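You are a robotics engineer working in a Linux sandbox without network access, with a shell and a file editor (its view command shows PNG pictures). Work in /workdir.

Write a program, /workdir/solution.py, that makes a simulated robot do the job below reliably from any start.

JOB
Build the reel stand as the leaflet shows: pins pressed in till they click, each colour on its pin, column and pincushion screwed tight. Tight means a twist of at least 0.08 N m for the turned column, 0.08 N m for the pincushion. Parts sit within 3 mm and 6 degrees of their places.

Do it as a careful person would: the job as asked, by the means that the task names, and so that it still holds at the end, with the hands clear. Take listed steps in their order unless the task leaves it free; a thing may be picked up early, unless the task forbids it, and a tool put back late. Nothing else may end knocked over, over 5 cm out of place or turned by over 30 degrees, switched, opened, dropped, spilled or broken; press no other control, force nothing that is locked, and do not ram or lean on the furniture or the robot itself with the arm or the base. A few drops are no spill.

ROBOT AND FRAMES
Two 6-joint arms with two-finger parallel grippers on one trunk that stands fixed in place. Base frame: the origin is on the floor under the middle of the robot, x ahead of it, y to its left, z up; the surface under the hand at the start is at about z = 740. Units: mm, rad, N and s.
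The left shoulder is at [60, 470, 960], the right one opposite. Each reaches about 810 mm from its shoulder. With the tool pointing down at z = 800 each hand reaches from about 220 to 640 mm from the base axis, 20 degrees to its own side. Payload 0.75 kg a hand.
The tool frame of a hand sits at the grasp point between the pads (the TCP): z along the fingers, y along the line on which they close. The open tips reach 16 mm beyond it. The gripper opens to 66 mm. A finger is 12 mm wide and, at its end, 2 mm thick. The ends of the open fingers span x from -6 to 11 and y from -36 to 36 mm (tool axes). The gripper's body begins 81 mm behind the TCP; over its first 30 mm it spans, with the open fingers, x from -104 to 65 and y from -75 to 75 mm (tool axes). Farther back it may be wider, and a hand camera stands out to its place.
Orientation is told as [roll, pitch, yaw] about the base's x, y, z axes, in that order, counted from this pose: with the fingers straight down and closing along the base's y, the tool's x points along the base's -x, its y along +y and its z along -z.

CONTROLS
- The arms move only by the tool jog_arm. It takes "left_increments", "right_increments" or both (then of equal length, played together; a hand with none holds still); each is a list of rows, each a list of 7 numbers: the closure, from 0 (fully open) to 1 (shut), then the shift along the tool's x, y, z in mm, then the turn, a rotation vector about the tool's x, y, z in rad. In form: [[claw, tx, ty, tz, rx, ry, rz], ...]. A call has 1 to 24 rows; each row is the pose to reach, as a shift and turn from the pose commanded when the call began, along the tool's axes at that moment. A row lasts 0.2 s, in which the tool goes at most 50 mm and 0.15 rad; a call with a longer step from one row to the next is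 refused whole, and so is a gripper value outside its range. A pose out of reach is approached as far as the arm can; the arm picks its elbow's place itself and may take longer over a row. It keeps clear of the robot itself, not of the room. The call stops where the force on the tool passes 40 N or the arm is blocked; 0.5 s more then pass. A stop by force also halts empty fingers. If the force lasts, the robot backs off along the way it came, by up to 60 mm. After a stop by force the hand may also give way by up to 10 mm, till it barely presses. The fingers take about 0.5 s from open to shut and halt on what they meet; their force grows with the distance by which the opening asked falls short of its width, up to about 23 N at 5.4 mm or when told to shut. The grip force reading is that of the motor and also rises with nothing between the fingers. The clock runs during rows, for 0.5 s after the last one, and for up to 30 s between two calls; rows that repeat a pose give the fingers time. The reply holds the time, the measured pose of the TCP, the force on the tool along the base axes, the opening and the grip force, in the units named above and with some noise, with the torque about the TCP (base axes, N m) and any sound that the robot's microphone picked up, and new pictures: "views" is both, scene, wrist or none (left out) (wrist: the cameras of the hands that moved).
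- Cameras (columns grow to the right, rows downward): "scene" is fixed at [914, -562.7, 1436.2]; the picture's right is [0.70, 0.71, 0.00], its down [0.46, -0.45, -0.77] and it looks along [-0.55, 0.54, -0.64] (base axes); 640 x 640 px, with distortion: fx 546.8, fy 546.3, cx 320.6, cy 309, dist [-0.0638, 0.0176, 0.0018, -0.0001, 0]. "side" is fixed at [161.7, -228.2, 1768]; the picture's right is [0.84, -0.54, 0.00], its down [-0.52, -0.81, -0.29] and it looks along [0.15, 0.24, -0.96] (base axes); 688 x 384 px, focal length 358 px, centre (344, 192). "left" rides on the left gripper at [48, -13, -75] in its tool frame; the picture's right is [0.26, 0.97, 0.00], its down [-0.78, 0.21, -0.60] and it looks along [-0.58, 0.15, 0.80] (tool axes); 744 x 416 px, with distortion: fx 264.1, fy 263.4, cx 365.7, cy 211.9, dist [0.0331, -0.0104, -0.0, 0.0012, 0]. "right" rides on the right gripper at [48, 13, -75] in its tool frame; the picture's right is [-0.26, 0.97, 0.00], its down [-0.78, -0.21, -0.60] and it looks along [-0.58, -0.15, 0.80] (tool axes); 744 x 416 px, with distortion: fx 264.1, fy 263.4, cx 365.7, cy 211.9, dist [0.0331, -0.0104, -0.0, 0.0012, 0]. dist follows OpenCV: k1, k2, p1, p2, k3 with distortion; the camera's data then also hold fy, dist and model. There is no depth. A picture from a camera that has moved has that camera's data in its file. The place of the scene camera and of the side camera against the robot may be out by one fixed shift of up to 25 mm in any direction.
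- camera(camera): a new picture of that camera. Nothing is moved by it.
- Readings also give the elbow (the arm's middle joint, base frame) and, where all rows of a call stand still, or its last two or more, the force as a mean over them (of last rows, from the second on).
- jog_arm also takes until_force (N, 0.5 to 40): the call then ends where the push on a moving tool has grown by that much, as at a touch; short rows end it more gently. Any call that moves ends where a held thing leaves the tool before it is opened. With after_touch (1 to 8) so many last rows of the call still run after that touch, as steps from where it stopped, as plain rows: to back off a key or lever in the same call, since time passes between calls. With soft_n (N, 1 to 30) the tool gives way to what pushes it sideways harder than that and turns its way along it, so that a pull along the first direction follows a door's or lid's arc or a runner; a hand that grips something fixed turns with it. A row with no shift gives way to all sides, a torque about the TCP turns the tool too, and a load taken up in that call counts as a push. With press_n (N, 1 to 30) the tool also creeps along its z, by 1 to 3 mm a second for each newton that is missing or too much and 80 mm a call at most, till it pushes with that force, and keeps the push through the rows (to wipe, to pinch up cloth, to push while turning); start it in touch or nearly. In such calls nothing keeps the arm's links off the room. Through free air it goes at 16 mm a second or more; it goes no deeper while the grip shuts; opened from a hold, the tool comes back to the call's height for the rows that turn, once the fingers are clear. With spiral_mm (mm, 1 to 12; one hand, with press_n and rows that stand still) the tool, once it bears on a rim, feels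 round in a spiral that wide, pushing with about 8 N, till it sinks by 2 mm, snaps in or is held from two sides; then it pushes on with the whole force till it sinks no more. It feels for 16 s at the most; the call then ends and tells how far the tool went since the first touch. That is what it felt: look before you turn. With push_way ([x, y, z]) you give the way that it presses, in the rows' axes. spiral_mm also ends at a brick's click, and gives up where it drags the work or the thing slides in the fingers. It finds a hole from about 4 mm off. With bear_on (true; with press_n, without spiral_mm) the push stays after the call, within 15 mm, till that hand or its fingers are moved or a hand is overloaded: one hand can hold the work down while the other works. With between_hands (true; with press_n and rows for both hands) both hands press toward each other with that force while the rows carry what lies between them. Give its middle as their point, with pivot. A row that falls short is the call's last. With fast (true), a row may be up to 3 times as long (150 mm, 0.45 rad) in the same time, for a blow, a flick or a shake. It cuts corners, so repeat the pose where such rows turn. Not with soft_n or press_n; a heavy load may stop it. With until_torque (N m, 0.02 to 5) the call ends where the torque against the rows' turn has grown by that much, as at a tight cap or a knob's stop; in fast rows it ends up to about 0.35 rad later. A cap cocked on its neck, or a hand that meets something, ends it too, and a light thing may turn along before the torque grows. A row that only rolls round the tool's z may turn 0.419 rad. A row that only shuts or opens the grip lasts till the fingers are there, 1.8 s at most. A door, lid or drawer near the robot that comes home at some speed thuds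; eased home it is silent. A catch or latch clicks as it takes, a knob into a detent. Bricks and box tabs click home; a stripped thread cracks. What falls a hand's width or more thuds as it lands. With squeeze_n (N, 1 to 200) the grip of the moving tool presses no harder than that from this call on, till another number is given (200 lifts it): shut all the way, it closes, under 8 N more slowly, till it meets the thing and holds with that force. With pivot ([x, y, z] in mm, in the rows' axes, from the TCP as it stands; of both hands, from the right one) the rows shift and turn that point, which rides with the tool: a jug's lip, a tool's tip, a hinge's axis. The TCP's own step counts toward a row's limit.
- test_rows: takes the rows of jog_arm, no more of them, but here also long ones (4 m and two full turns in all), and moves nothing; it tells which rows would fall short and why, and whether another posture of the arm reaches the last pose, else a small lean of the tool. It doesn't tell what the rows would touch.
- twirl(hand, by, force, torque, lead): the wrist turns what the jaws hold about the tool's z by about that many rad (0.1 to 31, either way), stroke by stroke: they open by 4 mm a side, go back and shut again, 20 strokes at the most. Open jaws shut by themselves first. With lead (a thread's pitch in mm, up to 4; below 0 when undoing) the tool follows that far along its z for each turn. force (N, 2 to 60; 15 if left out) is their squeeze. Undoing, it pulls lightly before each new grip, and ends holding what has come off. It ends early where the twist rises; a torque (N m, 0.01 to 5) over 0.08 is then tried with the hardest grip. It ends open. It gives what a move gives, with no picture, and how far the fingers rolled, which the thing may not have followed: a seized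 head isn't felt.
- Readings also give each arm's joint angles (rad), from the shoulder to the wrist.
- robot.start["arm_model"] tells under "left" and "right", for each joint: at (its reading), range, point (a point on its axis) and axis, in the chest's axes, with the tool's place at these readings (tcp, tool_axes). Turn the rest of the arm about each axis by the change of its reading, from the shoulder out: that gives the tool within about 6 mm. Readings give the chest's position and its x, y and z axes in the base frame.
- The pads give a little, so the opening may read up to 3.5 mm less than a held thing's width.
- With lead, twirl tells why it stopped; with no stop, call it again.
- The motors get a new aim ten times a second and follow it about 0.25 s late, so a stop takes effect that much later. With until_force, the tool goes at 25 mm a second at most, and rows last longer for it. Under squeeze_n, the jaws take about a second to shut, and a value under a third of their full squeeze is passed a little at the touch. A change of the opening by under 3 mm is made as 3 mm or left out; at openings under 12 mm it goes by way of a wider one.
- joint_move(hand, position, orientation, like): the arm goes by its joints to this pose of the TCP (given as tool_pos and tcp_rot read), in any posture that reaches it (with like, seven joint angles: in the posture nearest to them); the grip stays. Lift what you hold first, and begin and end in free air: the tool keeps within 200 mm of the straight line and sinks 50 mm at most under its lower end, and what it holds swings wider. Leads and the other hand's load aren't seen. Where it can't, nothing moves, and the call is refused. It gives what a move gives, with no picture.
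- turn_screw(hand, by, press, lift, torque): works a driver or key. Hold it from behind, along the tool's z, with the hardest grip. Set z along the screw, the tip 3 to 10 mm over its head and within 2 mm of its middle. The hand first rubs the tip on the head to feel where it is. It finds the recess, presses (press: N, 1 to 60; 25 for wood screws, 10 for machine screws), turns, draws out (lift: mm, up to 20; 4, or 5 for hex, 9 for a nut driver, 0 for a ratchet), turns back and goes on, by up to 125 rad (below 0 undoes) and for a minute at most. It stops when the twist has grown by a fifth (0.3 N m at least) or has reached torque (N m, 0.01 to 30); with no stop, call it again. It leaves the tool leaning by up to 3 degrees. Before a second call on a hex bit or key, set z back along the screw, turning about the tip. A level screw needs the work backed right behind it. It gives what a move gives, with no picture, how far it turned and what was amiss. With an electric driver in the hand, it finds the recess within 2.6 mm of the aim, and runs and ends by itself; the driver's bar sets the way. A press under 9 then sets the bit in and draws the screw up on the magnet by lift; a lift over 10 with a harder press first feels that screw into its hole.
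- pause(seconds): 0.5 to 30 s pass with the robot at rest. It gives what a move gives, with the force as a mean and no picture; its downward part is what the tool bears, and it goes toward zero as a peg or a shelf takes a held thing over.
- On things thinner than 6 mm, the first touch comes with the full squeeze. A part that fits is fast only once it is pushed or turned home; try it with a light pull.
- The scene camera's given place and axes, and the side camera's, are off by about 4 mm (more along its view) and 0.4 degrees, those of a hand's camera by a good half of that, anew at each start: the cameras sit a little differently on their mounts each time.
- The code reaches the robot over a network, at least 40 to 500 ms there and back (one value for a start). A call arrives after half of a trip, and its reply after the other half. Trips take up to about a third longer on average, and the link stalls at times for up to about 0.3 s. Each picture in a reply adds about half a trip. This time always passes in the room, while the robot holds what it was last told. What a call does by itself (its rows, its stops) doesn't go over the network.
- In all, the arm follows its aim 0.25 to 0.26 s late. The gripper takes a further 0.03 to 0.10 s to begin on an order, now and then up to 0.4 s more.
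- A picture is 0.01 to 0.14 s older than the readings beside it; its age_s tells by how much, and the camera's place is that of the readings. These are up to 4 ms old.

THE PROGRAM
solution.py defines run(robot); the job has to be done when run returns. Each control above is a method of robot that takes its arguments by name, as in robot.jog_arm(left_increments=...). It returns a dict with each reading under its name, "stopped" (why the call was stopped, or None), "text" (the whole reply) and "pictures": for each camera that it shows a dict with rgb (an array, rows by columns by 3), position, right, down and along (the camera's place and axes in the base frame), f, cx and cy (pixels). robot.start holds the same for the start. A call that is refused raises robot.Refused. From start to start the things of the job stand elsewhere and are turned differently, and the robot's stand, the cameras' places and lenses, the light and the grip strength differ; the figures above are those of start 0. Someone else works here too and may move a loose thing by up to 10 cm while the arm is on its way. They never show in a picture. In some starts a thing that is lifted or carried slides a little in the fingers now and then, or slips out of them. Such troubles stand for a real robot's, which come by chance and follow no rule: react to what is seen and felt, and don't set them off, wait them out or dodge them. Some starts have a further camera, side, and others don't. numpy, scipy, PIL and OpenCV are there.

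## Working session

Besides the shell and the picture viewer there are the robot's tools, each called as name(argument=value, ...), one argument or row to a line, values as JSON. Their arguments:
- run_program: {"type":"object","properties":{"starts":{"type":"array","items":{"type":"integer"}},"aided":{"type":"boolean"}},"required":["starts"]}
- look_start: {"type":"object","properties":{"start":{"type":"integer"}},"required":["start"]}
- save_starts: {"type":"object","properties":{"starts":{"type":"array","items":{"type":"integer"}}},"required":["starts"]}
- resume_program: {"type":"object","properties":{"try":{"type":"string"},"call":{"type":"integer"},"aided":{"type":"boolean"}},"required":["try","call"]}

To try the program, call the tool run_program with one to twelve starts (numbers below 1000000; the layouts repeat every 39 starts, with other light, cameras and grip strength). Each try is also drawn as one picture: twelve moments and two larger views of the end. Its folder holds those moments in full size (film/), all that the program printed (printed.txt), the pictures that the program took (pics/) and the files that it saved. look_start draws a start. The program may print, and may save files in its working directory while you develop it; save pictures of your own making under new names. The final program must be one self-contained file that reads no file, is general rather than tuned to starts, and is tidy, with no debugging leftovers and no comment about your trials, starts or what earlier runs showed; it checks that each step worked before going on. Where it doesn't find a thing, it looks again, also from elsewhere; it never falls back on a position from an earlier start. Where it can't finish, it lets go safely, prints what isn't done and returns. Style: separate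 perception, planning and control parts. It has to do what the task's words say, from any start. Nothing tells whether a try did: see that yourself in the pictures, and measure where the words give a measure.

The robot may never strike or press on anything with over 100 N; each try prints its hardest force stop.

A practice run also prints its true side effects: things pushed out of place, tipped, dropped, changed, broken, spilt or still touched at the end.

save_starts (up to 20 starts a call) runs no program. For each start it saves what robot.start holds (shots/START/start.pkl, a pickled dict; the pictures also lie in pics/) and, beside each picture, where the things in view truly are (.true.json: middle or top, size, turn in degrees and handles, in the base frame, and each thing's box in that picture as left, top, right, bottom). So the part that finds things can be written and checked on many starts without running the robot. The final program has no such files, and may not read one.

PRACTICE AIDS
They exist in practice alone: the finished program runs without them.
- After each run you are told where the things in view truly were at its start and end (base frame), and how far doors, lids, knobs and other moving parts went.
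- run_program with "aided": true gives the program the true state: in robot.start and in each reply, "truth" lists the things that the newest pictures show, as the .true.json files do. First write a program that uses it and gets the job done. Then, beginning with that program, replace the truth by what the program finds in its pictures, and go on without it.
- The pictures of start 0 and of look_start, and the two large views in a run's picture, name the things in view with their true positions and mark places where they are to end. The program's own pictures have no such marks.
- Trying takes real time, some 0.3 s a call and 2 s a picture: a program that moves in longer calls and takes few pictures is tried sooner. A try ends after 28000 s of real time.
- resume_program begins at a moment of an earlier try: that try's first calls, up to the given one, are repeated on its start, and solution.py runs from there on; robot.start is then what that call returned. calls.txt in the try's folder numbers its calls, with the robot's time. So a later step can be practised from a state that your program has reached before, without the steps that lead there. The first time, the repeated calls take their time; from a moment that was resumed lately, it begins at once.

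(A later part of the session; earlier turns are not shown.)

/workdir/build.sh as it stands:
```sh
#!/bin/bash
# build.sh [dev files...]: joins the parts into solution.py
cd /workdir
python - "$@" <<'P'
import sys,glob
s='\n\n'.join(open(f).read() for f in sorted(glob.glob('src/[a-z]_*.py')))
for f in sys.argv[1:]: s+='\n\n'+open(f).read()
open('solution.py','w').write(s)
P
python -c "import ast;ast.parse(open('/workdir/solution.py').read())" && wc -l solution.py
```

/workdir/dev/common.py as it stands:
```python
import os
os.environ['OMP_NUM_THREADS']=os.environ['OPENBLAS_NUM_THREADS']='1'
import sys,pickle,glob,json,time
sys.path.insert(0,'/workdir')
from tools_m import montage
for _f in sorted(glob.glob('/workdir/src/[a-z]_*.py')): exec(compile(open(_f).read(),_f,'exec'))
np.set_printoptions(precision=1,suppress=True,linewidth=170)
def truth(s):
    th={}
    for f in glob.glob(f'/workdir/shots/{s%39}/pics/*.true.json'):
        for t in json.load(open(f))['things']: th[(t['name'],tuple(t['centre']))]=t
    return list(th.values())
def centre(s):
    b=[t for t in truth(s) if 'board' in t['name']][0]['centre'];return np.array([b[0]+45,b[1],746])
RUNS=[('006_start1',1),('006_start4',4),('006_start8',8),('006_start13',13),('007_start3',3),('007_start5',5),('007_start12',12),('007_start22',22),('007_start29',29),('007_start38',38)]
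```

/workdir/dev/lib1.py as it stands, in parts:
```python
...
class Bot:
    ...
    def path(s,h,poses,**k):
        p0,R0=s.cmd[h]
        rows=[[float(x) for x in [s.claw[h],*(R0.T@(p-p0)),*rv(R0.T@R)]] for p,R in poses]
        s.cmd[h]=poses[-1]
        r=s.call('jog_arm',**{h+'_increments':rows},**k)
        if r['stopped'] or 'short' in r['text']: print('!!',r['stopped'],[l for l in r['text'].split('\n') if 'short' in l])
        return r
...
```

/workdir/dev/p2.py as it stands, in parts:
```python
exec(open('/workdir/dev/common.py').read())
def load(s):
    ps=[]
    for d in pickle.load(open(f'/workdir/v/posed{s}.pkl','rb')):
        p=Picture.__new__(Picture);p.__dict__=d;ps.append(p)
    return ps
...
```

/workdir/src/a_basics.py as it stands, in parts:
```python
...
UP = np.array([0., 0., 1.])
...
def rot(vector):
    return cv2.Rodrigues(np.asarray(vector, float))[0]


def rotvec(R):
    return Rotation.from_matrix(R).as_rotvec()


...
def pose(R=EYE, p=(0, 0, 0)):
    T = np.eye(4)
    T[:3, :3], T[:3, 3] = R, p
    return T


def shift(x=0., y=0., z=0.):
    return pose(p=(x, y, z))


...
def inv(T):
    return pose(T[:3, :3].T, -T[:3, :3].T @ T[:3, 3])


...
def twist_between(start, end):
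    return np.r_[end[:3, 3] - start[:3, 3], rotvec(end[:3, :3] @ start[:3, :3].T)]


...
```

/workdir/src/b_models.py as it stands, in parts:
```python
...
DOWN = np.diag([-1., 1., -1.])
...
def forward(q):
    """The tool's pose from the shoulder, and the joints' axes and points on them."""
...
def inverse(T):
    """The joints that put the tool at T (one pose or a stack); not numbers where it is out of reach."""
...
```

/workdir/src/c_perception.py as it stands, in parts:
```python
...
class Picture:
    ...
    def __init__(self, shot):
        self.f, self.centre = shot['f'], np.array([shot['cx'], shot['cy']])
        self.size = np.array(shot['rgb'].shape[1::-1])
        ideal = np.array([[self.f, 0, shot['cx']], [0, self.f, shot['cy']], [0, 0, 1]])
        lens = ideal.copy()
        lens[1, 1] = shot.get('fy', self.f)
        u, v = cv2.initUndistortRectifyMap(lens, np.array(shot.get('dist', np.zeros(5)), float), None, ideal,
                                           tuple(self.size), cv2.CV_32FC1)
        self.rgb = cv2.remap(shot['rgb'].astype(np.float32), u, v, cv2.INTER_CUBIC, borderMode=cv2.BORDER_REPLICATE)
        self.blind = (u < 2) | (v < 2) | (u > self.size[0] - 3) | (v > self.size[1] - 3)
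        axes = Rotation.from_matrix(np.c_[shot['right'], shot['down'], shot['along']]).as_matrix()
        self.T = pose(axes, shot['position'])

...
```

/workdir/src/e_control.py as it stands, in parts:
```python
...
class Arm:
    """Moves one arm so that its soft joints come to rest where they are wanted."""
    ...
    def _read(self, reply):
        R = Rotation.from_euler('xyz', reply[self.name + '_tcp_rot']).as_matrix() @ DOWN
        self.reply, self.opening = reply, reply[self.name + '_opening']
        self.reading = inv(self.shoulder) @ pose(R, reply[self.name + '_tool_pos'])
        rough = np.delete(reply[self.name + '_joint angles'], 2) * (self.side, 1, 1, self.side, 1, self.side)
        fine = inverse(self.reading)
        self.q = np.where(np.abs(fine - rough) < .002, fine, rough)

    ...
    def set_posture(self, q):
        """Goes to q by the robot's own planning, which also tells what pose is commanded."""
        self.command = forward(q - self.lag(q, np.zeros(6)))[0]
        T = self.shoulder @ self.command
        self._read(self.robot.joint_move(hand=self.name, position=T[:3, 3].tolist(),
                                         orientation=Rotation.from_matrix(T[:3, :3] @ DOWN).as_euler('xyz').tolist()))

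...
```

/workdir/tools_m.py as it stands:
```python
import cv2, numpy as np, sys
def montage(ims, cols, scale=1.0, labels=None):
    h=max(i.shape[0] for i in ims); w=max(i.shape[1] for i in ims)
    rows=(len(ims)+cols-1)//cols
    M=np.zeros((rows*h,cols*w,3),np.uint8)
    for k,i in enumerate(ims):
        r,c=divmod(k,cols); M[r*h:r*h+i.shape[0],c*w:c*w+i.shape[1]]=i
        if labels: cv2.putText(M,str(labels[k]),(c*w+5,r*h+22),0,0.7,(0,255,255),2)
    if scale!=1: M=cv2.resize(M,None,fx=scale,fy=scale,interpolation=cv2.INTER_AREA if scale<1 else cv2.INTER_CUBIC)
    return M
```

```bash
cd /workdir; cut -c1-210 runs/010_start12/dev.log | sed -n '/CHECKPOINT survey/,/Traceback/p'
```

```text
CHECKPOINT survey call 11
hop left 2.0209826133830324 5.001138689511403
#12 t57 move r rows8 err[-3.5 -1.7 -2.5] mrad[-4.  -4.7 12.5 -0.6  1.5 -4.6] open66.0
#13 t62 move l rows18 err[-0.5 -0.9 -0.3] mrad[-1.1  1.6 -1.9 -2.4  0.8  0.3] open20.4
#13 see l q0.86 n411 tool[ 0.  -0.3  0.2] base[-0.14 -0.8 ] -0.002 | pin 1 q0.86 n50 d[ 0.  0. -0.] [-0.1  0.   0. ] 0.1s
#14 t65 move l rows6 err[-0.3 -0.8 -1.7] mrad[-1.8  4.8 -3.4  0.9  0.1  5.1] open20.4
#14 see l q0.83 n326 tool[-0.3  0.3 -0.3] base[-0.19 -0.88] 0.001 | pin 1 q0.86 n63 d[-0.  -0.2 -0.1] [-0.1  0.1 -0. ] 0.1s
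#15 t67 move l rows2 err[-0.8 -0.3 -0.3] mrad[-1.3  1.2 -1.7  0.1  3.9  4.6] open20.4
#15 see l q0.83 n330 tool[-0.1 -0.3 -0.1] base[-0.34 -1.  ] -0.002 | pin 1 q0.84 n62 d[ 0.1 -0.1 -0.1] [-0.1  0.1 -0. ] 0.1s
#16 t68 move l rows2 err[-1.1  0.4  0.2] mrad[-0.5 -0.7  0.4 -0.2  5.3 -3.6] open20.4
#16 see l q0.83 n330 tool[ 0.   0.1 -0.1] base[-0.34 -1.08] -0.001 | pin 1 q0.86 n62 d[ 0.1 -0.1 -0.2] [ 0.  0. -0.] 0.1s
#18 t72 move l rows6 err[-0.8  1.2 -1.3] mrad[ 0.9  1.7  1.  -0.6  4.2 -0.1] open4.8
#19 t75 move l rows9 err[0.1 0.1 2.8] mrad[-0.8 -9.1  8.   3.  -5.5  2.7] open4.8
#19 see l q0.80 n497 tool[-0.2 -0.1 -0.2] base[ 0.35 -1.11] 0.001 | pin 1 q0.45 n22 d[-2.8  0.9  0.1] [-1.  -2.9  0.1] 0.1s
#20 t78 move l rows4 err[-0.   0.5  0.7] mrad[-0.7 -4.6  6.7  3.3 -3.8 -3.7] open4.8
#20 see l q0.76 n441 tool[-0.4  0.2 -0.7] base[ 0.47 -1.08] 0.002 | pin 1 q0.33 n21 d[-3.2 -0.9  0.1] [ 1.  -3.5 -0. ] 0.1s
#21 t80 move l rows3 err[-1.2 -0.1 -0.8] mrad[-2.6 -1.5  5.9  2.6 -2.9 -2.9] open4.8
#22 t81 move l rows2 err[-1.4 -0.6 -1.6] mrad[-0.8  3.3 -1.1 -5.3  1.1  1.5] open4.8
#23 t83 move l rows2 err[-0.4  0.7 -1.2] mrad[ 1.9  4.4 -4.6 -5.1  6.6  0.6] open4.8
#24 t84 move l rows2 err[ 1.3  0.4 -1.5] mrad[ 2.   5.2 -5.2  0.6  0.7 -0.8] open4.8
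CHECKPOINT over_red call 24
lined miss [1.25 0.45 9.19] F None open 4.8 32.3
#25 t86 move l rows3 err[ 1.5 -0.3  3. ] mrad[ 1.8 -3.8 -2.7  0.1  0.2  0.5] open4.8
h5 miss [ 1.73 -0.59  7.97] F None open 4.8 32.0
#26 t88 move l rows3 err[ 2.4 -1.7  6.5] mrad[ 2.  -7.6 -7.3 -1.4  0.3  2.8] open4.8
h2 miss [ 2.8  -2.44  8.5 ] F None open 4.8 31.7
#27 t90 move l rows4 err[ 3.1 -3.1  7.6] mrad[  1.1 -11.9  -2.5   0.1 -10.    1.7] open4.8
h0 miss [ 3.85 -4.15  7.53] F None open 4.8 31.4
F6 miss [ 3.77 -4.2   7.73] F [-0.75, 0.44, 4.68] open 4.8 32.1
F10 miss [ 3.77 -4.2   7.63] F [-0.19, -0.34, 7.38] open 4.8 32.1
#29 see l q0.75 n412 tool[ 0.1 -0.   1.2] base[ 0.29 -0.6 ] 0.002 | pin 1 q0.43 n23 d[3.  0.6 0.2] [-0.7  3.3 -0. ] 0.1s
seen miss [ 3.1  -1.86  8.65] F [-0.19, -0.34, 7.38] open 4.8 32.1
F14 miss [ 3.73 -2.67  8.33] F [2.81, -4.27, 13.83] open 4.8 32.1
F18 miss [ 3.88 -3.03  7.8 ] F [2.94, -4.84, 16.82] open 4.8 32.1
F22 miss [ 4.19 -4.14  6.58] F [1.8, -3.51, 18.51] open 4.8 32.0
F26 miss [ 3.96 -3.44  1.25] F [5.05, -6.48, 19.29] open 4.8 31.9
#33 see l q0.74 n407 tool[-0.3 -0.2 -0.6] base[ 0.39 -0.5 ] 0.002 | pin 1 q0.45 n20 d[2.2 0.5 0. ] [-0.6  2.5  0. ] 0.1s
seen miss [ 2.86 -1.56  0.59] F [5.05, -6.48, 19.29] open 4.8 31.9
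#34 see l q0.75 n413 tool[ 0.2  0.4 -0. ] base[ 0.2  -0.44] 0.002 | pin 1 q0.29 n24 d[-0.6  0.3  0.1] [-0.3 -0.6  0. ] 0.1s
eased miss [ 4.49 -3.05  6.46] F [-3.71, 4.6, 0.93] open 4.8 32.0
#36 t103 move l rows6 err[ 0.5 -0.4  4.9] mrad[ 0.2 -4.4 -7.6  0.2  6.5  0.7] open19.7
#36 see l q0.80 n568 tool[ 0.2 -0.3 -0.1] base[-0.03 -0.03] 0.000 | pin 1 q0.42 n58 d[-1.3 -1.4 -0.1] [ 2.1 -2.  -0.1] 0.1s
pin [[-0.04 -0.09  1.  ]
 [ 3.32 -4.9   6.35]]
hop left 2.337351007863622 20.003316640850993
#37 t108 move l rows13 err[-1.2 -0.7 -0.3] mrad[-0.3 -0.7  1.4 -8.3 -0.6  3.3] open19.7
#37 see l q0.93 n358 tool[0.3 0.5 0.4] base[-0.11 -0.27] -0.001 | pin 2 q0.86 n49 d[ 0.  0. -0.] [ 0. -0.  0.] 0.1s
#38 t111 move l rows6 err[ 1.8 -1.4  0.8] mrad[ 2.1  0.7 -3.7 -5.7 -7.  -1. ] open19.7
#38 see l q0.92 n361 tool[ 0.3 -0.2 -0.1] base[-0.1 -0.5] -0.001 | pin 2 q0.81 n63 d[ 0.1 -0.  -0.1] [-0.  0. -0.] 0.1s
#39 t112 move l rows2 err[-1.3  3.1 -0.8] mrad[ 2.1 -2.3  6.   1.3  5.9 -0.7] open19.7
#39 see l q0.91 n353 tool[-0.  -0.  -0.1] base[-0.1  -0.56] -0.000 | pin 2 q0.76 n63 d[ 0.2 -0.  -0.1] [-0.   0.1 -0. ] 0.1s
#40 t114 move l rows2 err[ 0.7 -2.6 -0.6] mrad[-1.   5.3 -7.9 -7.3 -1.6  1.6] open19.7
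#40 see l q0.92 n360 tool[-0.   0.1  0.2] base[-0.07 -0.79] -0.000 | pin 2 q0.78 n62 d[ 0.2  0.  -0.2] [-0.1  0.   0. ] 0.1s
#42 t118 move l rows6 err[0.7 0.  0.3] mrad[ 0.5 -0.7  1.1  2.5 -3.9 -3.6] open4.4
#43 t122 move l rows11 err[-1.9 -0.7 -0.7] mrad[-2.7  0.2  1.  -0.8  2.4 -1.7] open4.4
#43 see l q0.80 n410 tool[-0.  -0.2  0.5] base[-0.2  -0.42] 0.001 | pin 2 q0.67 n39 d[ 0.3 -0.5  0.2] [ 0.5  0.6 -0.2] 0.1s
#44 t124 move l rows4 err[ 0.1  2.1 -2.9] mrad[1.8 3.1 1.9 2.1 2.9 4.8] open4.4
#44 see l q0.75 n403 tool[-0.  -0.2  0.3] base[-0.15 -0.33] 0.002 | pin 2 q0.56 n39 d[-0.2 -0.   0.2] [ 0.1 -0.1 -0. ] 0.1s
#45 t126 move l rows2 err[ 1.  -0.   1.7] mrad[ 0.2 -1.8 -1.7  3.4  0.1 -0.5] open4.4
#46 t127 move l rows2 err[-0.4  1.8 -1.5] mrad[ 1.  -1.1  6.   1.9  0.7  0.5] open4.4
#47 t128 move l rows2 err[ 2.7 -1.8  0.3] mrad[  0.3   7.6 -13.8   4.2  -2.3  -3.6] open4.4
#48 t130 move l rows2 err[ 0.5 -0.1  0.1] mrad[ 0.8 -1.1  2.9 -1.1 -5.8 -1.6] open4.4
CHECKPOINT over_green call 48
lined miss [ 0.61 -0.37 10.79] F None open 4.4 31.6
#49 t132 move l rows3 err[ 1.4 -0.7  4.7] mrad[-0.4 -8.   2.   4.9 -4.9 -3.3] open4.4
h5 miss [ 1.92 -1.06  9.72] F None open 4.4 31.8
#50 t134 move l rows3 err[ 1.4 -1.4  7.2] mrad[  0.3 -10.7  -1.   -0.5  -1.5  -0.7] open4.4
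h2 miss [ 1.9  -2.    9.22] F None open 4.4 31.7
#51 t136 move l rows4 err[ 1.6 -2.2  8.9] mrad[ -2.  -13.   -1.    6.3  -3.6  -4.7] open4.8
h0 miss [ 2.49 -2.81  8.88] F None open 4.8 31.7
F6 miss [-0.42  0.98  5.28] F [-1.64, 1.22, 0.76] open 4.8 32.3
F10 miss [-2.66  3.02  1.48] F [2.46, -3.03, 6.15] open 4.8 31.3
#53 see l q0.71 n377 tool[-0.6  0.6 -1.2] base[-0.1  -0.38] 0.002 | pin 2 q0.38 n24 d[-1.8 -0.3  0.7] [ 0.3 -1.9 -0.2] 0.1s
seen miss [-2.32  2.23  0.18] F [2.46, -3.03, 6.15] open 4.8 31.3
F14 miss [-2.81  2.93 -1.17] F [4.62, -5.24, 11.18] open 4.8 31.6
F18 miss [-3.63  3.37 -1.45] F [4.05, -4.75, 13.41] open 4.8 32.2
F22 miss [-3.41  2.98 -1.28] F [8.53, -9.41, 16.26] open 4.8 32.1
F26 miss [-3.85  3.75 -3.29] F [6.37, -7.06, 18.37] open 4.8 32.0
#57 see l q0.71 n380 tool[ 0.3 -0.3  1. ] base[-0.04 -0.1 ] 0.005 | pin 2 q0.20 n20 d[-0.2  0.   0.1] [-0.  -0.1  0. ] 0.1s
seen miss [-3.25  2.97 -2.21] F [6.37, -7.06, 18.37] open 4.8 32.0
Traceback (most recent call last):
```

```bash
cd /workdir; cat > dev/x2.py <<'E'
def experiment(robot):
    arms = [Arm(robot, n, shift(493, -90, 746)) for n in ('left', 'right')]
    Q = [inverse(pose(rot(UP * -.6) @ rot((0, -.5, 0)) @ DOWN, (470, -330, -40))), inverse(pose(rot(UP * .5) @ rot((0, -.1, 0)) @ DOWN, (380, 150, -40)))]
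    for a, q in zip(arms, Q): a.set_posture(q)
    data = []
    def go(tag, ds):
        k = {}
        for a, q in zip(arms, Q):
            P = [forward(q + d)[0] for d in ds]; S = [inv(a.command) @ T for T in P]; a.command = P[-1]
            k[a.name + '_increments'] = [np.r_[0, T[:3, 3], rotvec(T[:3, :3])].tolist() for T in S]
        r = robot.jog_arm(**k)
        for a in arms: a._read(r)
        data.append((tag, ds[-1], [a.q - q for a, q in zip(arms, Q)], r['time']))
    one = np.array([1, 1.5, 1, 1, 1, 1]) * 1e-3
    go('a', [one * -10, one * -20]); 
    for k in range(6): go('hold', [one * -20])
    for k in range(-19, 14): go('up', [one * k])
    for k in range(6): go('hold', [one * 13])
    for k in range(12, -21, -1): go('down', [one * k])
    for k in range(6):
        go('far', [one * v for v in (-30, -40, -50)]); go('slow', [one * v for v in np.linspace(-46, 0, 12)])
    for k in range(6):
        go('far', [one * v for v in (-20, -40, -50)]); go('fast', [one * v for v in (-25, 0)])
    for k in range(6):
        go('dither', [one * v for v in (25, -20, 16, -12, 9, -6, 4, -2, 0)])
    pickle.dump(data, open('data.pkl', 'wb'))
E
./build.sh dev/hook.py dev/x2.py
```

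```text
1517 solution.py
```

run_program(
  starts=[12],
)

```text
start 12: the program ran to its end; ended at 120 s after 106 calls; force stops 0; side effects: none; picture: runs/011_start12/film.png
truly, at the start (base frame, mm): large reel middle [436.0, 181.0, 767.0], turned -174.0 degrees; large reel middle [388.0, 322.0, 767.0], turned 78.0 degrees; large reel middle [286.0, 353.0, 764.0], turned 64.0 degrees; large reel middle [272.0, 247.0, 767.0], turned 90.0 degrees; small reel middle [399.0, -350.0, 760.0], turned -165.0 degrees; small reel middle [387.0, -286.0, 760.0], turned -78.0 degrees; small reel middle [282.0, 63.0, 760.0], turned 109.0 degrees; upper tier middle [544.0, -348.0, 765.0], turned -78.0 degrees; silver thimble middle [269.0, 117.0, 757.0], turned -88.0 degrees; reel pin middle [493.0, 275.0, 774.0], turned -90.0 degrees; reel pin middle [493.0, 220.0, 774.0], turned -90.0 degrees; reel pin middle [493.0, 165.0, 774.0], turned -90.0 degrees; reel pin middle [493.0, 110.0, 774.0], turned -90.0 degrees; turned column middle [498.0, -180.0, 807.0], turned -90.0 degrees; pincushion middle [335.0, 128.0, 766.0], turned -175.0 degrees; stand parts board middle [398.0, -40.0, 749.0], turned -90.0 degrees
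truly, at the end (base frame, mm): large reel middle [436.0, 181.0, 767.0], turned -174.0 degrees; large reel middle [388.0, 322.0, 767.0], turned 78.0 degrees; large reel middle [286.0, 353.0, 764.0], turned 64.0 degrees; large reel middle [272.0, 247.0, 767.0], turned 90.0 degrees; small reel middle [399.0, -350.0, 760.0], turned -165.0 degrees; small reel middle [387.0, -286.0, 760.0], turned -78.0 degrees; small reel middle [282.0, 63.0, 760.0], turned 109.0 degrees; upper tier middle [544.0, -348.0, 765.0], turned -78.0 degrees; silver thimble middle [269.0, 117.0, 757.0], turned -88.0 degrees; reel pin middle [493.0, 275.0, 774.0], turned -90.0 degrees; reel pin middle [493.0, 220.0, 774.0], turned -90.0 degrees; reel pin middle [493.0, 165.0, 774.0], turned -90.0 degrees; reel pin middle [493.0, 110.0, 774.0], turned -90.0 degrees; turned column middle [498.0, -180.0, 807.0], turned -90.0 degrees; pincushion middle [335.0, 128.0, 766.0], turned -175.0 degrees; stand foot middle [443.0, -40.0, 760.0], turned -90.0 degrees
e "solution.py", line 1516, in experiment
    go('dither', [one * v for v in (25, -20, 16, -12, 9, -6, 4, -2, 0)])
    ~~^^^^^^^^^^^^^^^^^^^^^^^^^^^^^^^^^^^^^^^^^^^^^^^^^^^^^^^^^^^^^^^^^^
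  File "solution.py", line 1502, in go
    r = robot.jog_arm(**k)
  File "solution.py", line 1431, in call
    r = getattr(s.r, name)(**k); s.n += 1; s.note(r)
           ~~~~~~~~~~~~^^
Refused: row 2 steps farther than a row can; nothing moved
```

```bash
cd /workdir; cat > dev/g1.py <<'E'
import pickle,numpy as np,cv2,sys
D=pickle.load(open(sys.argv[1],'rb'))
im=np.full((6*170,1800,3),255,np.uint8)
for a in range(2):
  for j in range(6):
    y0=170*j+85;x0=900*a+20
    for v in range(-30,31,10): cv2.line(im,(x0,int(y0-v*2.4)),(x0+860,int(y0-v*2.4)),(225,225,225),1)
    for i,(tag,d,qs,t) in enumerate(D):
        if tag=='far':continue
        x=x0+int(i*7.7)
        cv2.circle(im,(x,int(y0-d[j]*2400)),1,(255,0,0),-1);cv2.circle(im,(x,int(y0-qs[a][j]*2400)),2,(0,0,255),-1)
    cv2.putText(im,f'arm{a} j{j}',(x0,y0-60),0,.5,(0,0,0))
cv2.imwrite('/workdir/v/a.png',im)
E
python dev/g1.py runs/011_start12/data.pkl
```

```text
Traceback (most recent call last):
  File "/workdir/dev/g1.py", line 2, in <module>
    D=pickle.load(open(sys.argv[1],'rb'))
                  ~~~~^^^^^^^^^^^^^^^^^^
FileNotFoundError: [Errno 2] No such file or directory: 'runs/011_start12/data.pkl'
```

View /workdir/v/a.png

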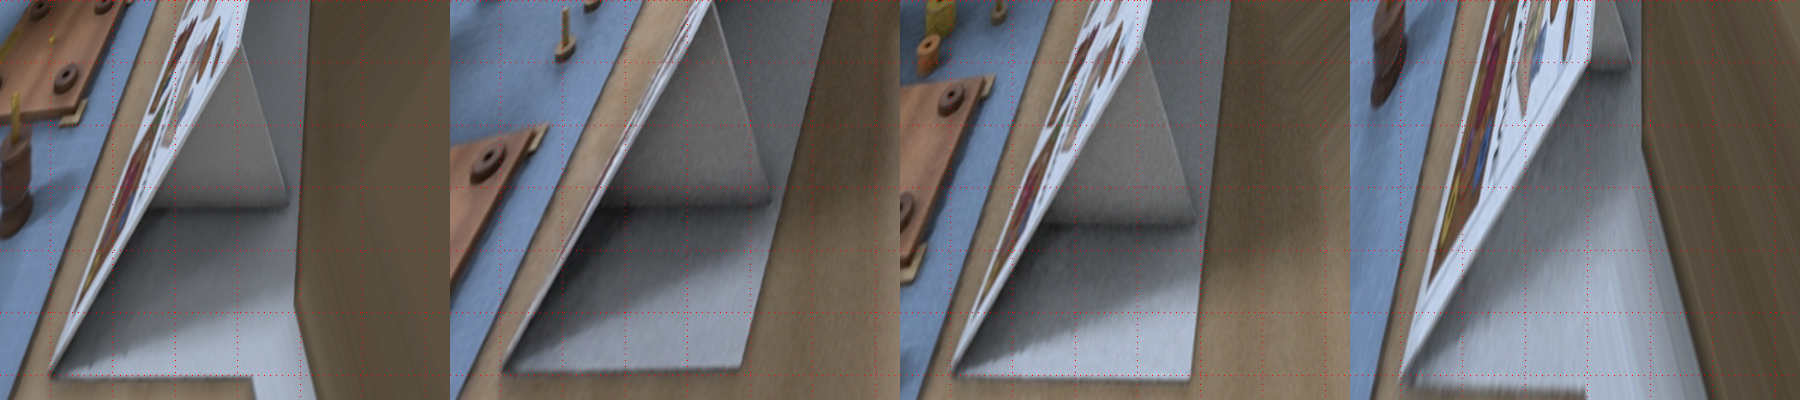

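```bash
cd /workdir; cat >> dev/common.py <<'E'
def stream(path):
    out=[]
    with open(path,'rb') as f:
        while True:
            try: out.append(pickle.load(f))
            except EOFError: return out
def readq(r,h):
    side=1 if h=='right' else -1
    return inverse(pose(Rotation.from_euler('xyz',r[h+'_tcp_rot']).as_matrix()@DOWN,np.array(r[h+'_tool_pos'])-(60,-470*side,960)))
E
cat > dev/g1.py <<'E'
exec(open('/workdir/dev/common.py').read())
L=stream(sys.argv[1]+'/calls.pkl');cmd={};D=[]
for n,name,k,r in L:
    if name=='joint_move':
        side=1 if k['hand']=='right' else -1
        cmd[k['hand']]=pose(Rotation.from_euler('xyz',k['orientation']).as_matrix()@DOWN,np.array(k['position'])-(60,-470*side,960))
    else:
        for h in cmd:
            if h+'_increments' in k: row=k[h+'_increments'][-1];cmd[h]=cmd[h]@pose(rot(row[4:]),row[1:4])
        D.append([(inverse(cmd[h]),readq(r,h)) for h in cmd])
D=np.array(D);D=D-np.median(D[:,:,:1],axis=0)
im=np.full((6*190,1800,3),255,np.uint8)
for a in range(2):
  for j in range(6):
    y0=190*j+95;x0=900*a+20;off=[0,.015,.005,0,0,0][j]
    for v in range(-30,31,10): cv2.line(im,(x0,int(y0-v*3)),(x0+860,int(y0-v*3)),(225,225,225),1)
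    for i,d in enumerate(D):
        if d[a,0,0]<-.04:continue
        x=x0+int(i*860/len(D))
        cv2.circle(im,(x,int(y0-(d[a,0,j]-off)*3000)),1,(255,0,0),-1);cv2.circle(im,(x,int(y0-(d[a,1,j]-off)*3000)),2,(0,0,255),-1)
    cv2.putText(im,f'arm{a} j{j}',(x0,y0-60),0,.5,(0,0,0))
cv2.imwrite('/workdir/v/a.png',im)
E
python dev/g1.py runs/011_start12
```

```text
(no output)
```

View /workdir/v/a.png

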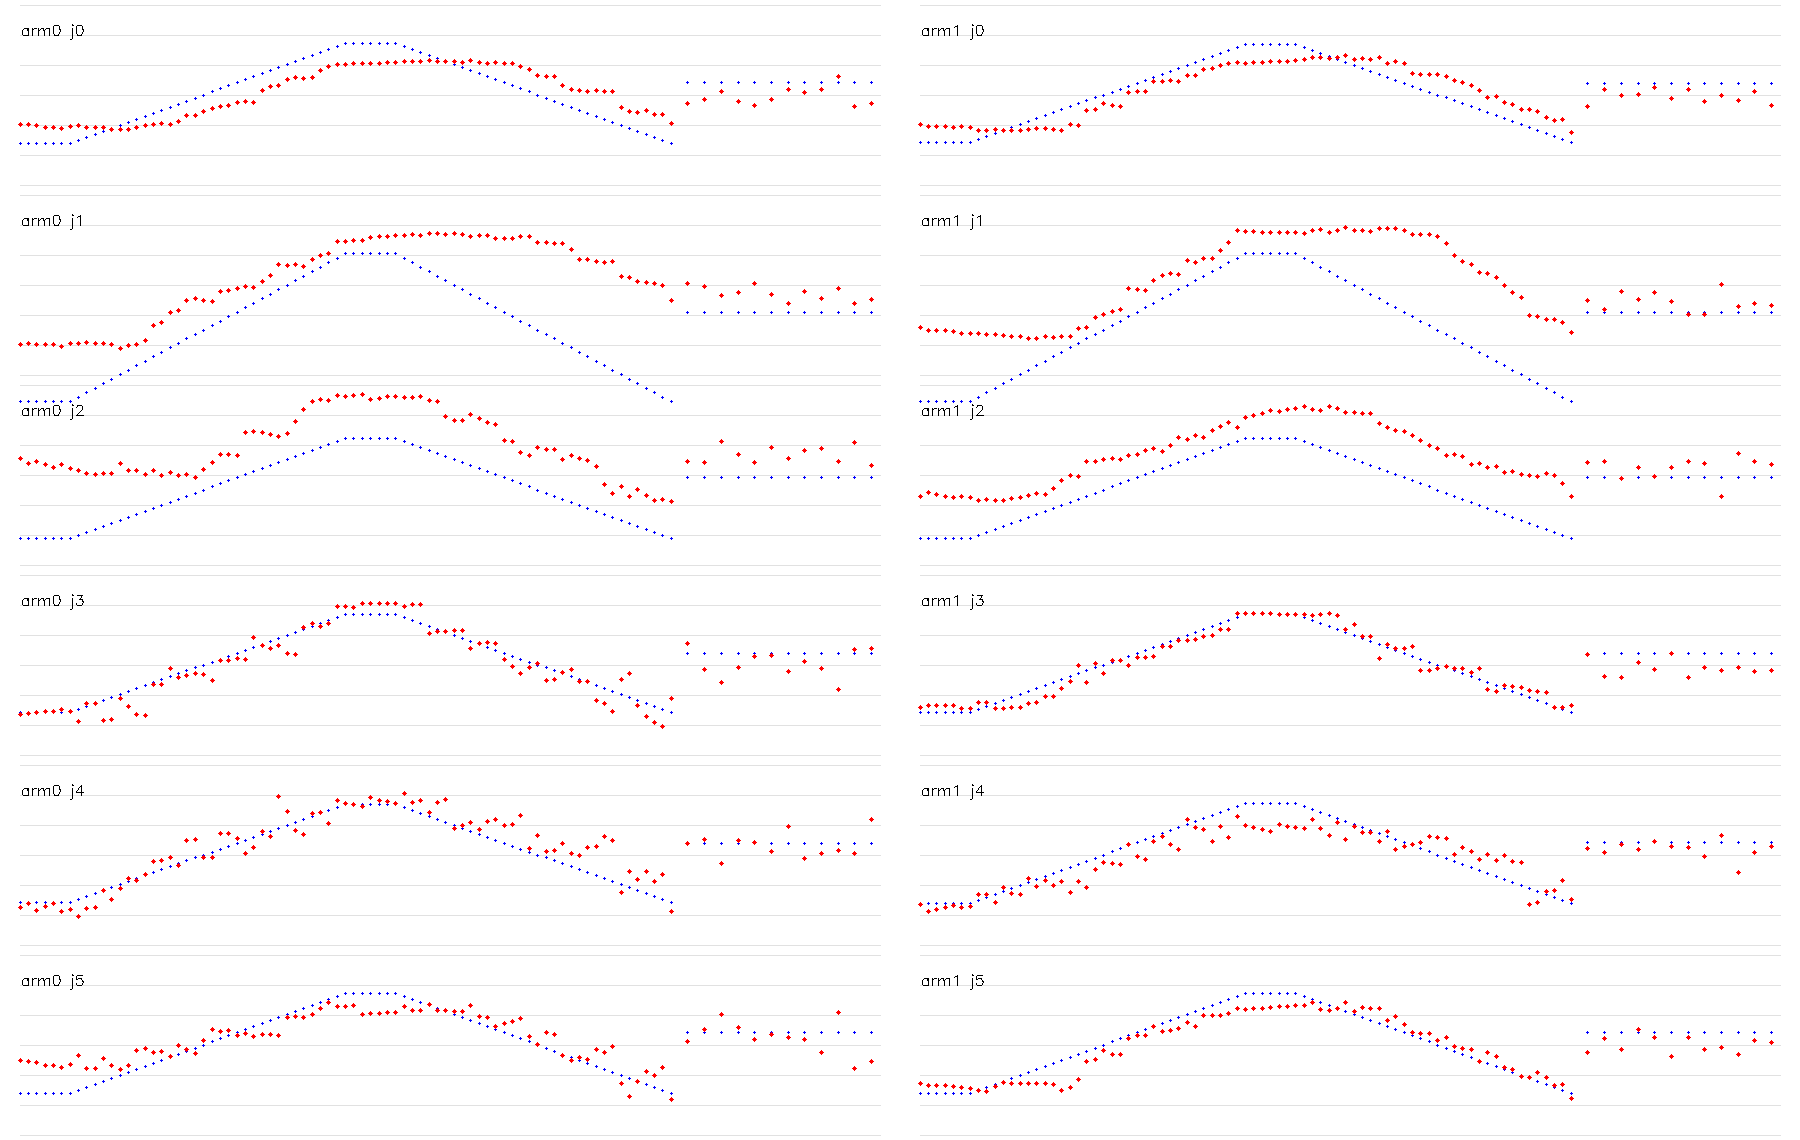

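```bash
cd /workdir; cat > dev/g2.py <<'E'
exec(open('/workdir/dev/g1.py').read().split("D=np.array(D)")[0])
np.set_printoptions(precision=2,suppress=True,linewidth=170)
D=np.array(D)
for a in range(2):
    tw=np.array([twist_between(forward(d[a,0])[0],forward(d[a,1])[0]) for d in D])*[1,1,1,1e3,1e3,1e3]
    R=rot(UP*D[0,a,0,0]);tw=np.c_[tw[:,:3]@R,tw[:,3:]@R]
    lag=(D[:,a,1]-D[:,a,0])*1e3
    for tag,k in (('hold',slice(1,7)),('up',slice(24,40)),('hold',slice(40,46)),('down',slice(66,79)),('slow',slice(80,91,2)),('fast',slice(92,103,2))):
        print(a,tag,'mean',tw[k].mean(0),'sd',tw[k].std(0,ddof=1),'joint sd',lag[k].std(0,ddof=1))
    X=np.vstack([lag[k]-lag[k].mean(0) for k in (slice(24,40),slice(66,79),slice(80,103,2))]);print(np.corrcoef(X.T))
    print(tw[24:40].T)
E
python dev/g2.py runs/011_start12
```

```text
0 hold mean [ -6.57   3.14 -20.45   5.32  41.93  -2.97] sd [0.29 0.22 0.42 0.08 1.5  0.01] joint sd [0.48 0.38 0.93 0.43 1.15 0.71]
0 up mean [-3.82 -3.76 -7.98 -2.36 18.67 -3.97] sd [0.76 0.44 0.87 2.7  4.22 2.35] joint sd [0.92 2.03 2.96 2.97 4.19 2.2 ]
0 hold mean [-4.41 -3.3  -8.11 -0.08 19.72 -2.23] sd [0.07 0.09 0.34 0.03 1.03 0.82] joint sd [0.13 0.69 0.63 0.51 1.04 1.11]
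0 down mean [ -5.53   4.07 -25.    -0.42  52.44   5.95] sd [1.2  0.43 1.04 2.61 5.56 1.16] joint sd [1.41 1.75 2.61 4.85 5.13 4.39]
0 slow mean [-2.17 -3.76 -7.1  -2.95 13.91 -5.24] sd [0.3  0.61 0.34 2.79 1.72 0.6 ] joint sd [1.69 1.82 2.93 4.5  3.11 3.23]
0 fast mean [-2.29 -2.45 -5.7  -5.89 12.29  1.68] sd [0.53 1.41 0.91 2.23 2.38 1.99] joint sd [3.6  2.05 2.97 5.07 5.43 6.7 ]
[[ 1.    0.09 -0.11 -0.74  0.16  0.6 ]
 [ 0.09  1.   -0.66 -0.26  0.32  0.47]
 [-0.11 -0.66  1.    0.15 -0.5  -0.13]
 [-0.74 -0.26  0.15  1.   -0.24 -0.75]
 [ 0.16  0.32 -0.5  -0.24  1.    0.19]
 [ 0.6   0.47 -0.13 -0.75  0.19  1.  ]]
[[-4.01 -3.47 -2.65 -3.38 -3.3  -3.76 -2.92 -4.69 -3.58 -3.06 -3.42 -5.03 -4.78 -3.58 -5.12 -4.32]
 [-3.41 -3.97 -4.07 -4.58 -4.49 -3.32 -3.42 -3.83 -3.61 -4.08 -3.71 -4.14 -3.57 -3.42 -2.93 -3.58]
 [-9.87 -8.64 -7.5  -8.77 -7.64 -7.81 -7.28 -8.96 -7.44 -7.22 -6.9  -8.49 -8.08 -6.77 -8.86 -7.46]
 [ 0.41 -0.96 -2.32 -3.77  1.03 -2.33 -4.57 -5.52 -6.68 -7.93 -1.21 -1.   -2.35 -1.75  1.21 -0.04]
 [24.99 21.46 16.93 16.4  15.06 18.46 14.89 27.37 19.83 14.29 12.97 21.47 19.91 13.41 22.95 18.39]
 [-7.77 -7.56 -5.34 -5.12 -6.63 -2.33 -0.57  0.16 -1.61 -1.37 -4.07 -4.94 -3.69 -4.57 -4.14 -3.89]]
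1 hold mean [ -4.74   2.57 -14.01   2.18  35.75   2.38] sd [0.11 0.12 0.35 0.43 0.59 0.44] joint sd [0.19 0.47 0.71 0.41 0.73 0.41]
1 up mean [-1.79 -1.95 -4.68 -2.03  9.6  -0.25] sd [0.7  0.44 0.67 1.11 4.29 0.96] joint sd [1.33 1.6  1.05 1.3  3.22 1.63]
1 hold mean [-1.77 -2.4  -5.28 -0.48  8.15 -1.64] sd [0.32 0.1  0.19 0.16 1.08 0.  ] joint sd [0.32 0.14 0.84 0.17 0.82 0.4 ]
1 down mean [ -6.45   2.6  -15.11   1.09  43.95   4.1 ] sd [0.9  0.51 0.78 1.78 5.65 1.07] joint sd [0.97 2.24 1.95 1.96 4.25 1.66]
1 slow mean [-0.82 -2.41 -2.6  -4.24  5.76  1.28] sd [0.47 0.66 0.38 3.11 1.55 3.15] joint sd [2.3  2.14 2.33 3.56 1.31 3.47]
1 fast mean [-0.65 -2.97 -2.02 -5.83  2.99  1.74] sd [0.98 0.75 0.81 0.91 2.68 1.94] joint sd [2.13 3.7  5.09 1.18 4.09 2.05]
[[ 1.    0.2  -0.1  -0.43  0.25  0.67]
 [ 0.2   1.   -0.68 -0.08  0.66  0.14]
 [-0.1  -0.68  1.    0.07 -0.44  0.03]
 [-0.43 -0.08  0.07  1.   -0.19 -0.44]
 [ 0.25  0.66 -0.44 -0.19  1.    0.23]
 [ 0.67  0.14  0.03 -0.44  0.23  1.  ]]
[[-1.68 -3.2  -1.96 -1.55 -2.59 -2.1  -1.68 -1.51 -2.97 -2.22 -1.32 -0.67 -1.71 -0.89 -1.37 -1.22]
 [-2.48 -1.54 -1.5  -2.   -1.22 -1.22 -1.72 -2.02 -1.83 -2.33 -1.83 -2.3  -2.15 -2.46 -1.97 -2.68]
 [-3.85 -6.22 -5.3  -4.58 -5.36 -4.84 -4.73 -4.32 -5.21 -4.41 -3.9  -3.5  -4.21 -4.61 -5.02 -4.83]
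 [-1.05 -3.28 -1.65 -2.58 -3.04 -1.3  -2.21 -1.14 -2.13 -2.73 -2.62 -3.2  -2.42 -3.28  0.51 -0.34]
 [ 6.61 18.06 10.88  7.34 13.99 12.88  9.34  6.1  16.7  11.17  7.78  2.25  8.04  4.49 10.72  7.16]
 [-0.5   0.01 -1.4  -1.   -0.4   0.26  0.67 -0.76 -0.19  1.23 -0.29  0.13  0.75  1.17 -2.06 -1.64]]
```

```bash
cd /workdir; cat > dev/g3.py <<'E'
exec(open('/workdir/dev/common.py').read())
for run in sys.argv[1:]:
    L=stream(run+'/calls.pkl');print(set(k for e in L for k in e[3]))
    print(set(l.split(':')[0] for e in L for l in e[3]['text'].split('\n')))
print([t for t in L[-1][3]['truth'] if 'foot' in t['name'] or 'pin' in t['name']][:3])
E
python dev/g3.py runs/010_start0; python -c "
import sys;sys.path.insert(0,'/workdir')
from tools_m import *
fs=['010_start0/see/0014','010_start0/see/0018','010_start0/see/0041','010_start12/see/0016','010_start12/see/0020','010_start12/see/0044']
ims=[cv2.imread(f'/workdir/runs/{f}.jpg')[280:832,420:1060] for f in fs]
cv2.imwrite('/workdir/v/a.png',montage(ims,3,1,fs))"
```

```text
{'left_grasp_force', 'chest axes', "left joints allow a turn about the tool's z of", 'truth', 'stopped', 'right_opening', 'right_elbow', 'right_grasp_force', 'right_joint angles', 'left_ft_torque', 'left_joint angles', "right joints allow a turn about the tool's z of", 'time', 'right_tool_pos', 'right_tcp_rot', 'left_tool_pos', 'text', 'left_tcp_rot', 'left_opening', 'chest position', 'stopped in row 3 (left hand)', 'right_ft_torque', 'right_contact_force', 'right_mean force', 'left_elbow', 'left_contact_force', 'left_mean force'}
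{'left_grasp_force', 'chest axes', "left joints allow a turn about the tool's z of", 'right_opening', 'right_elbow', 'right_grasp_force', 'right_joint angles', 'left_ft_torque', 'left_joint angles', "right joints allow a turn about the tool's z of", 'time', 'right_tool_pos', 'right_tcp_rot', 'left_tool_pos', 'left_tcp_rot', 'chest position', 'left_opening', 'stopped in row 3 (left hand)', 'right_ft_torque', 'right_contact_force', 'right_mean force', 'left_elbow', 'left_contact_force', 'left_mean force'}
[{'name': 'reel pin', 'centre': [543.0, 225.0, 774.0], 'size': [6.0, 6.0, 57.0], 'yaw': -90.0, 'tilt': 0, 'foot_top_z': [746.0, 803.0]}, {'name': 'reel pin', 'centre': [543.0, 170.0, 774.0], 'size': [6.0, 6.0, 57.0], 'yaw': -90.0, 'tilt': 0, 'foot_top_z': [746.0, 803.0]}, {'name': 'reel pin', 'centre': [538.0, -45.0, 792.0], 'size': [6.0, 6.0, 57.0], 'yaw': -107.0, 'tilt': 0, 'foot_top_z': [763.0, 820.0]}]
```

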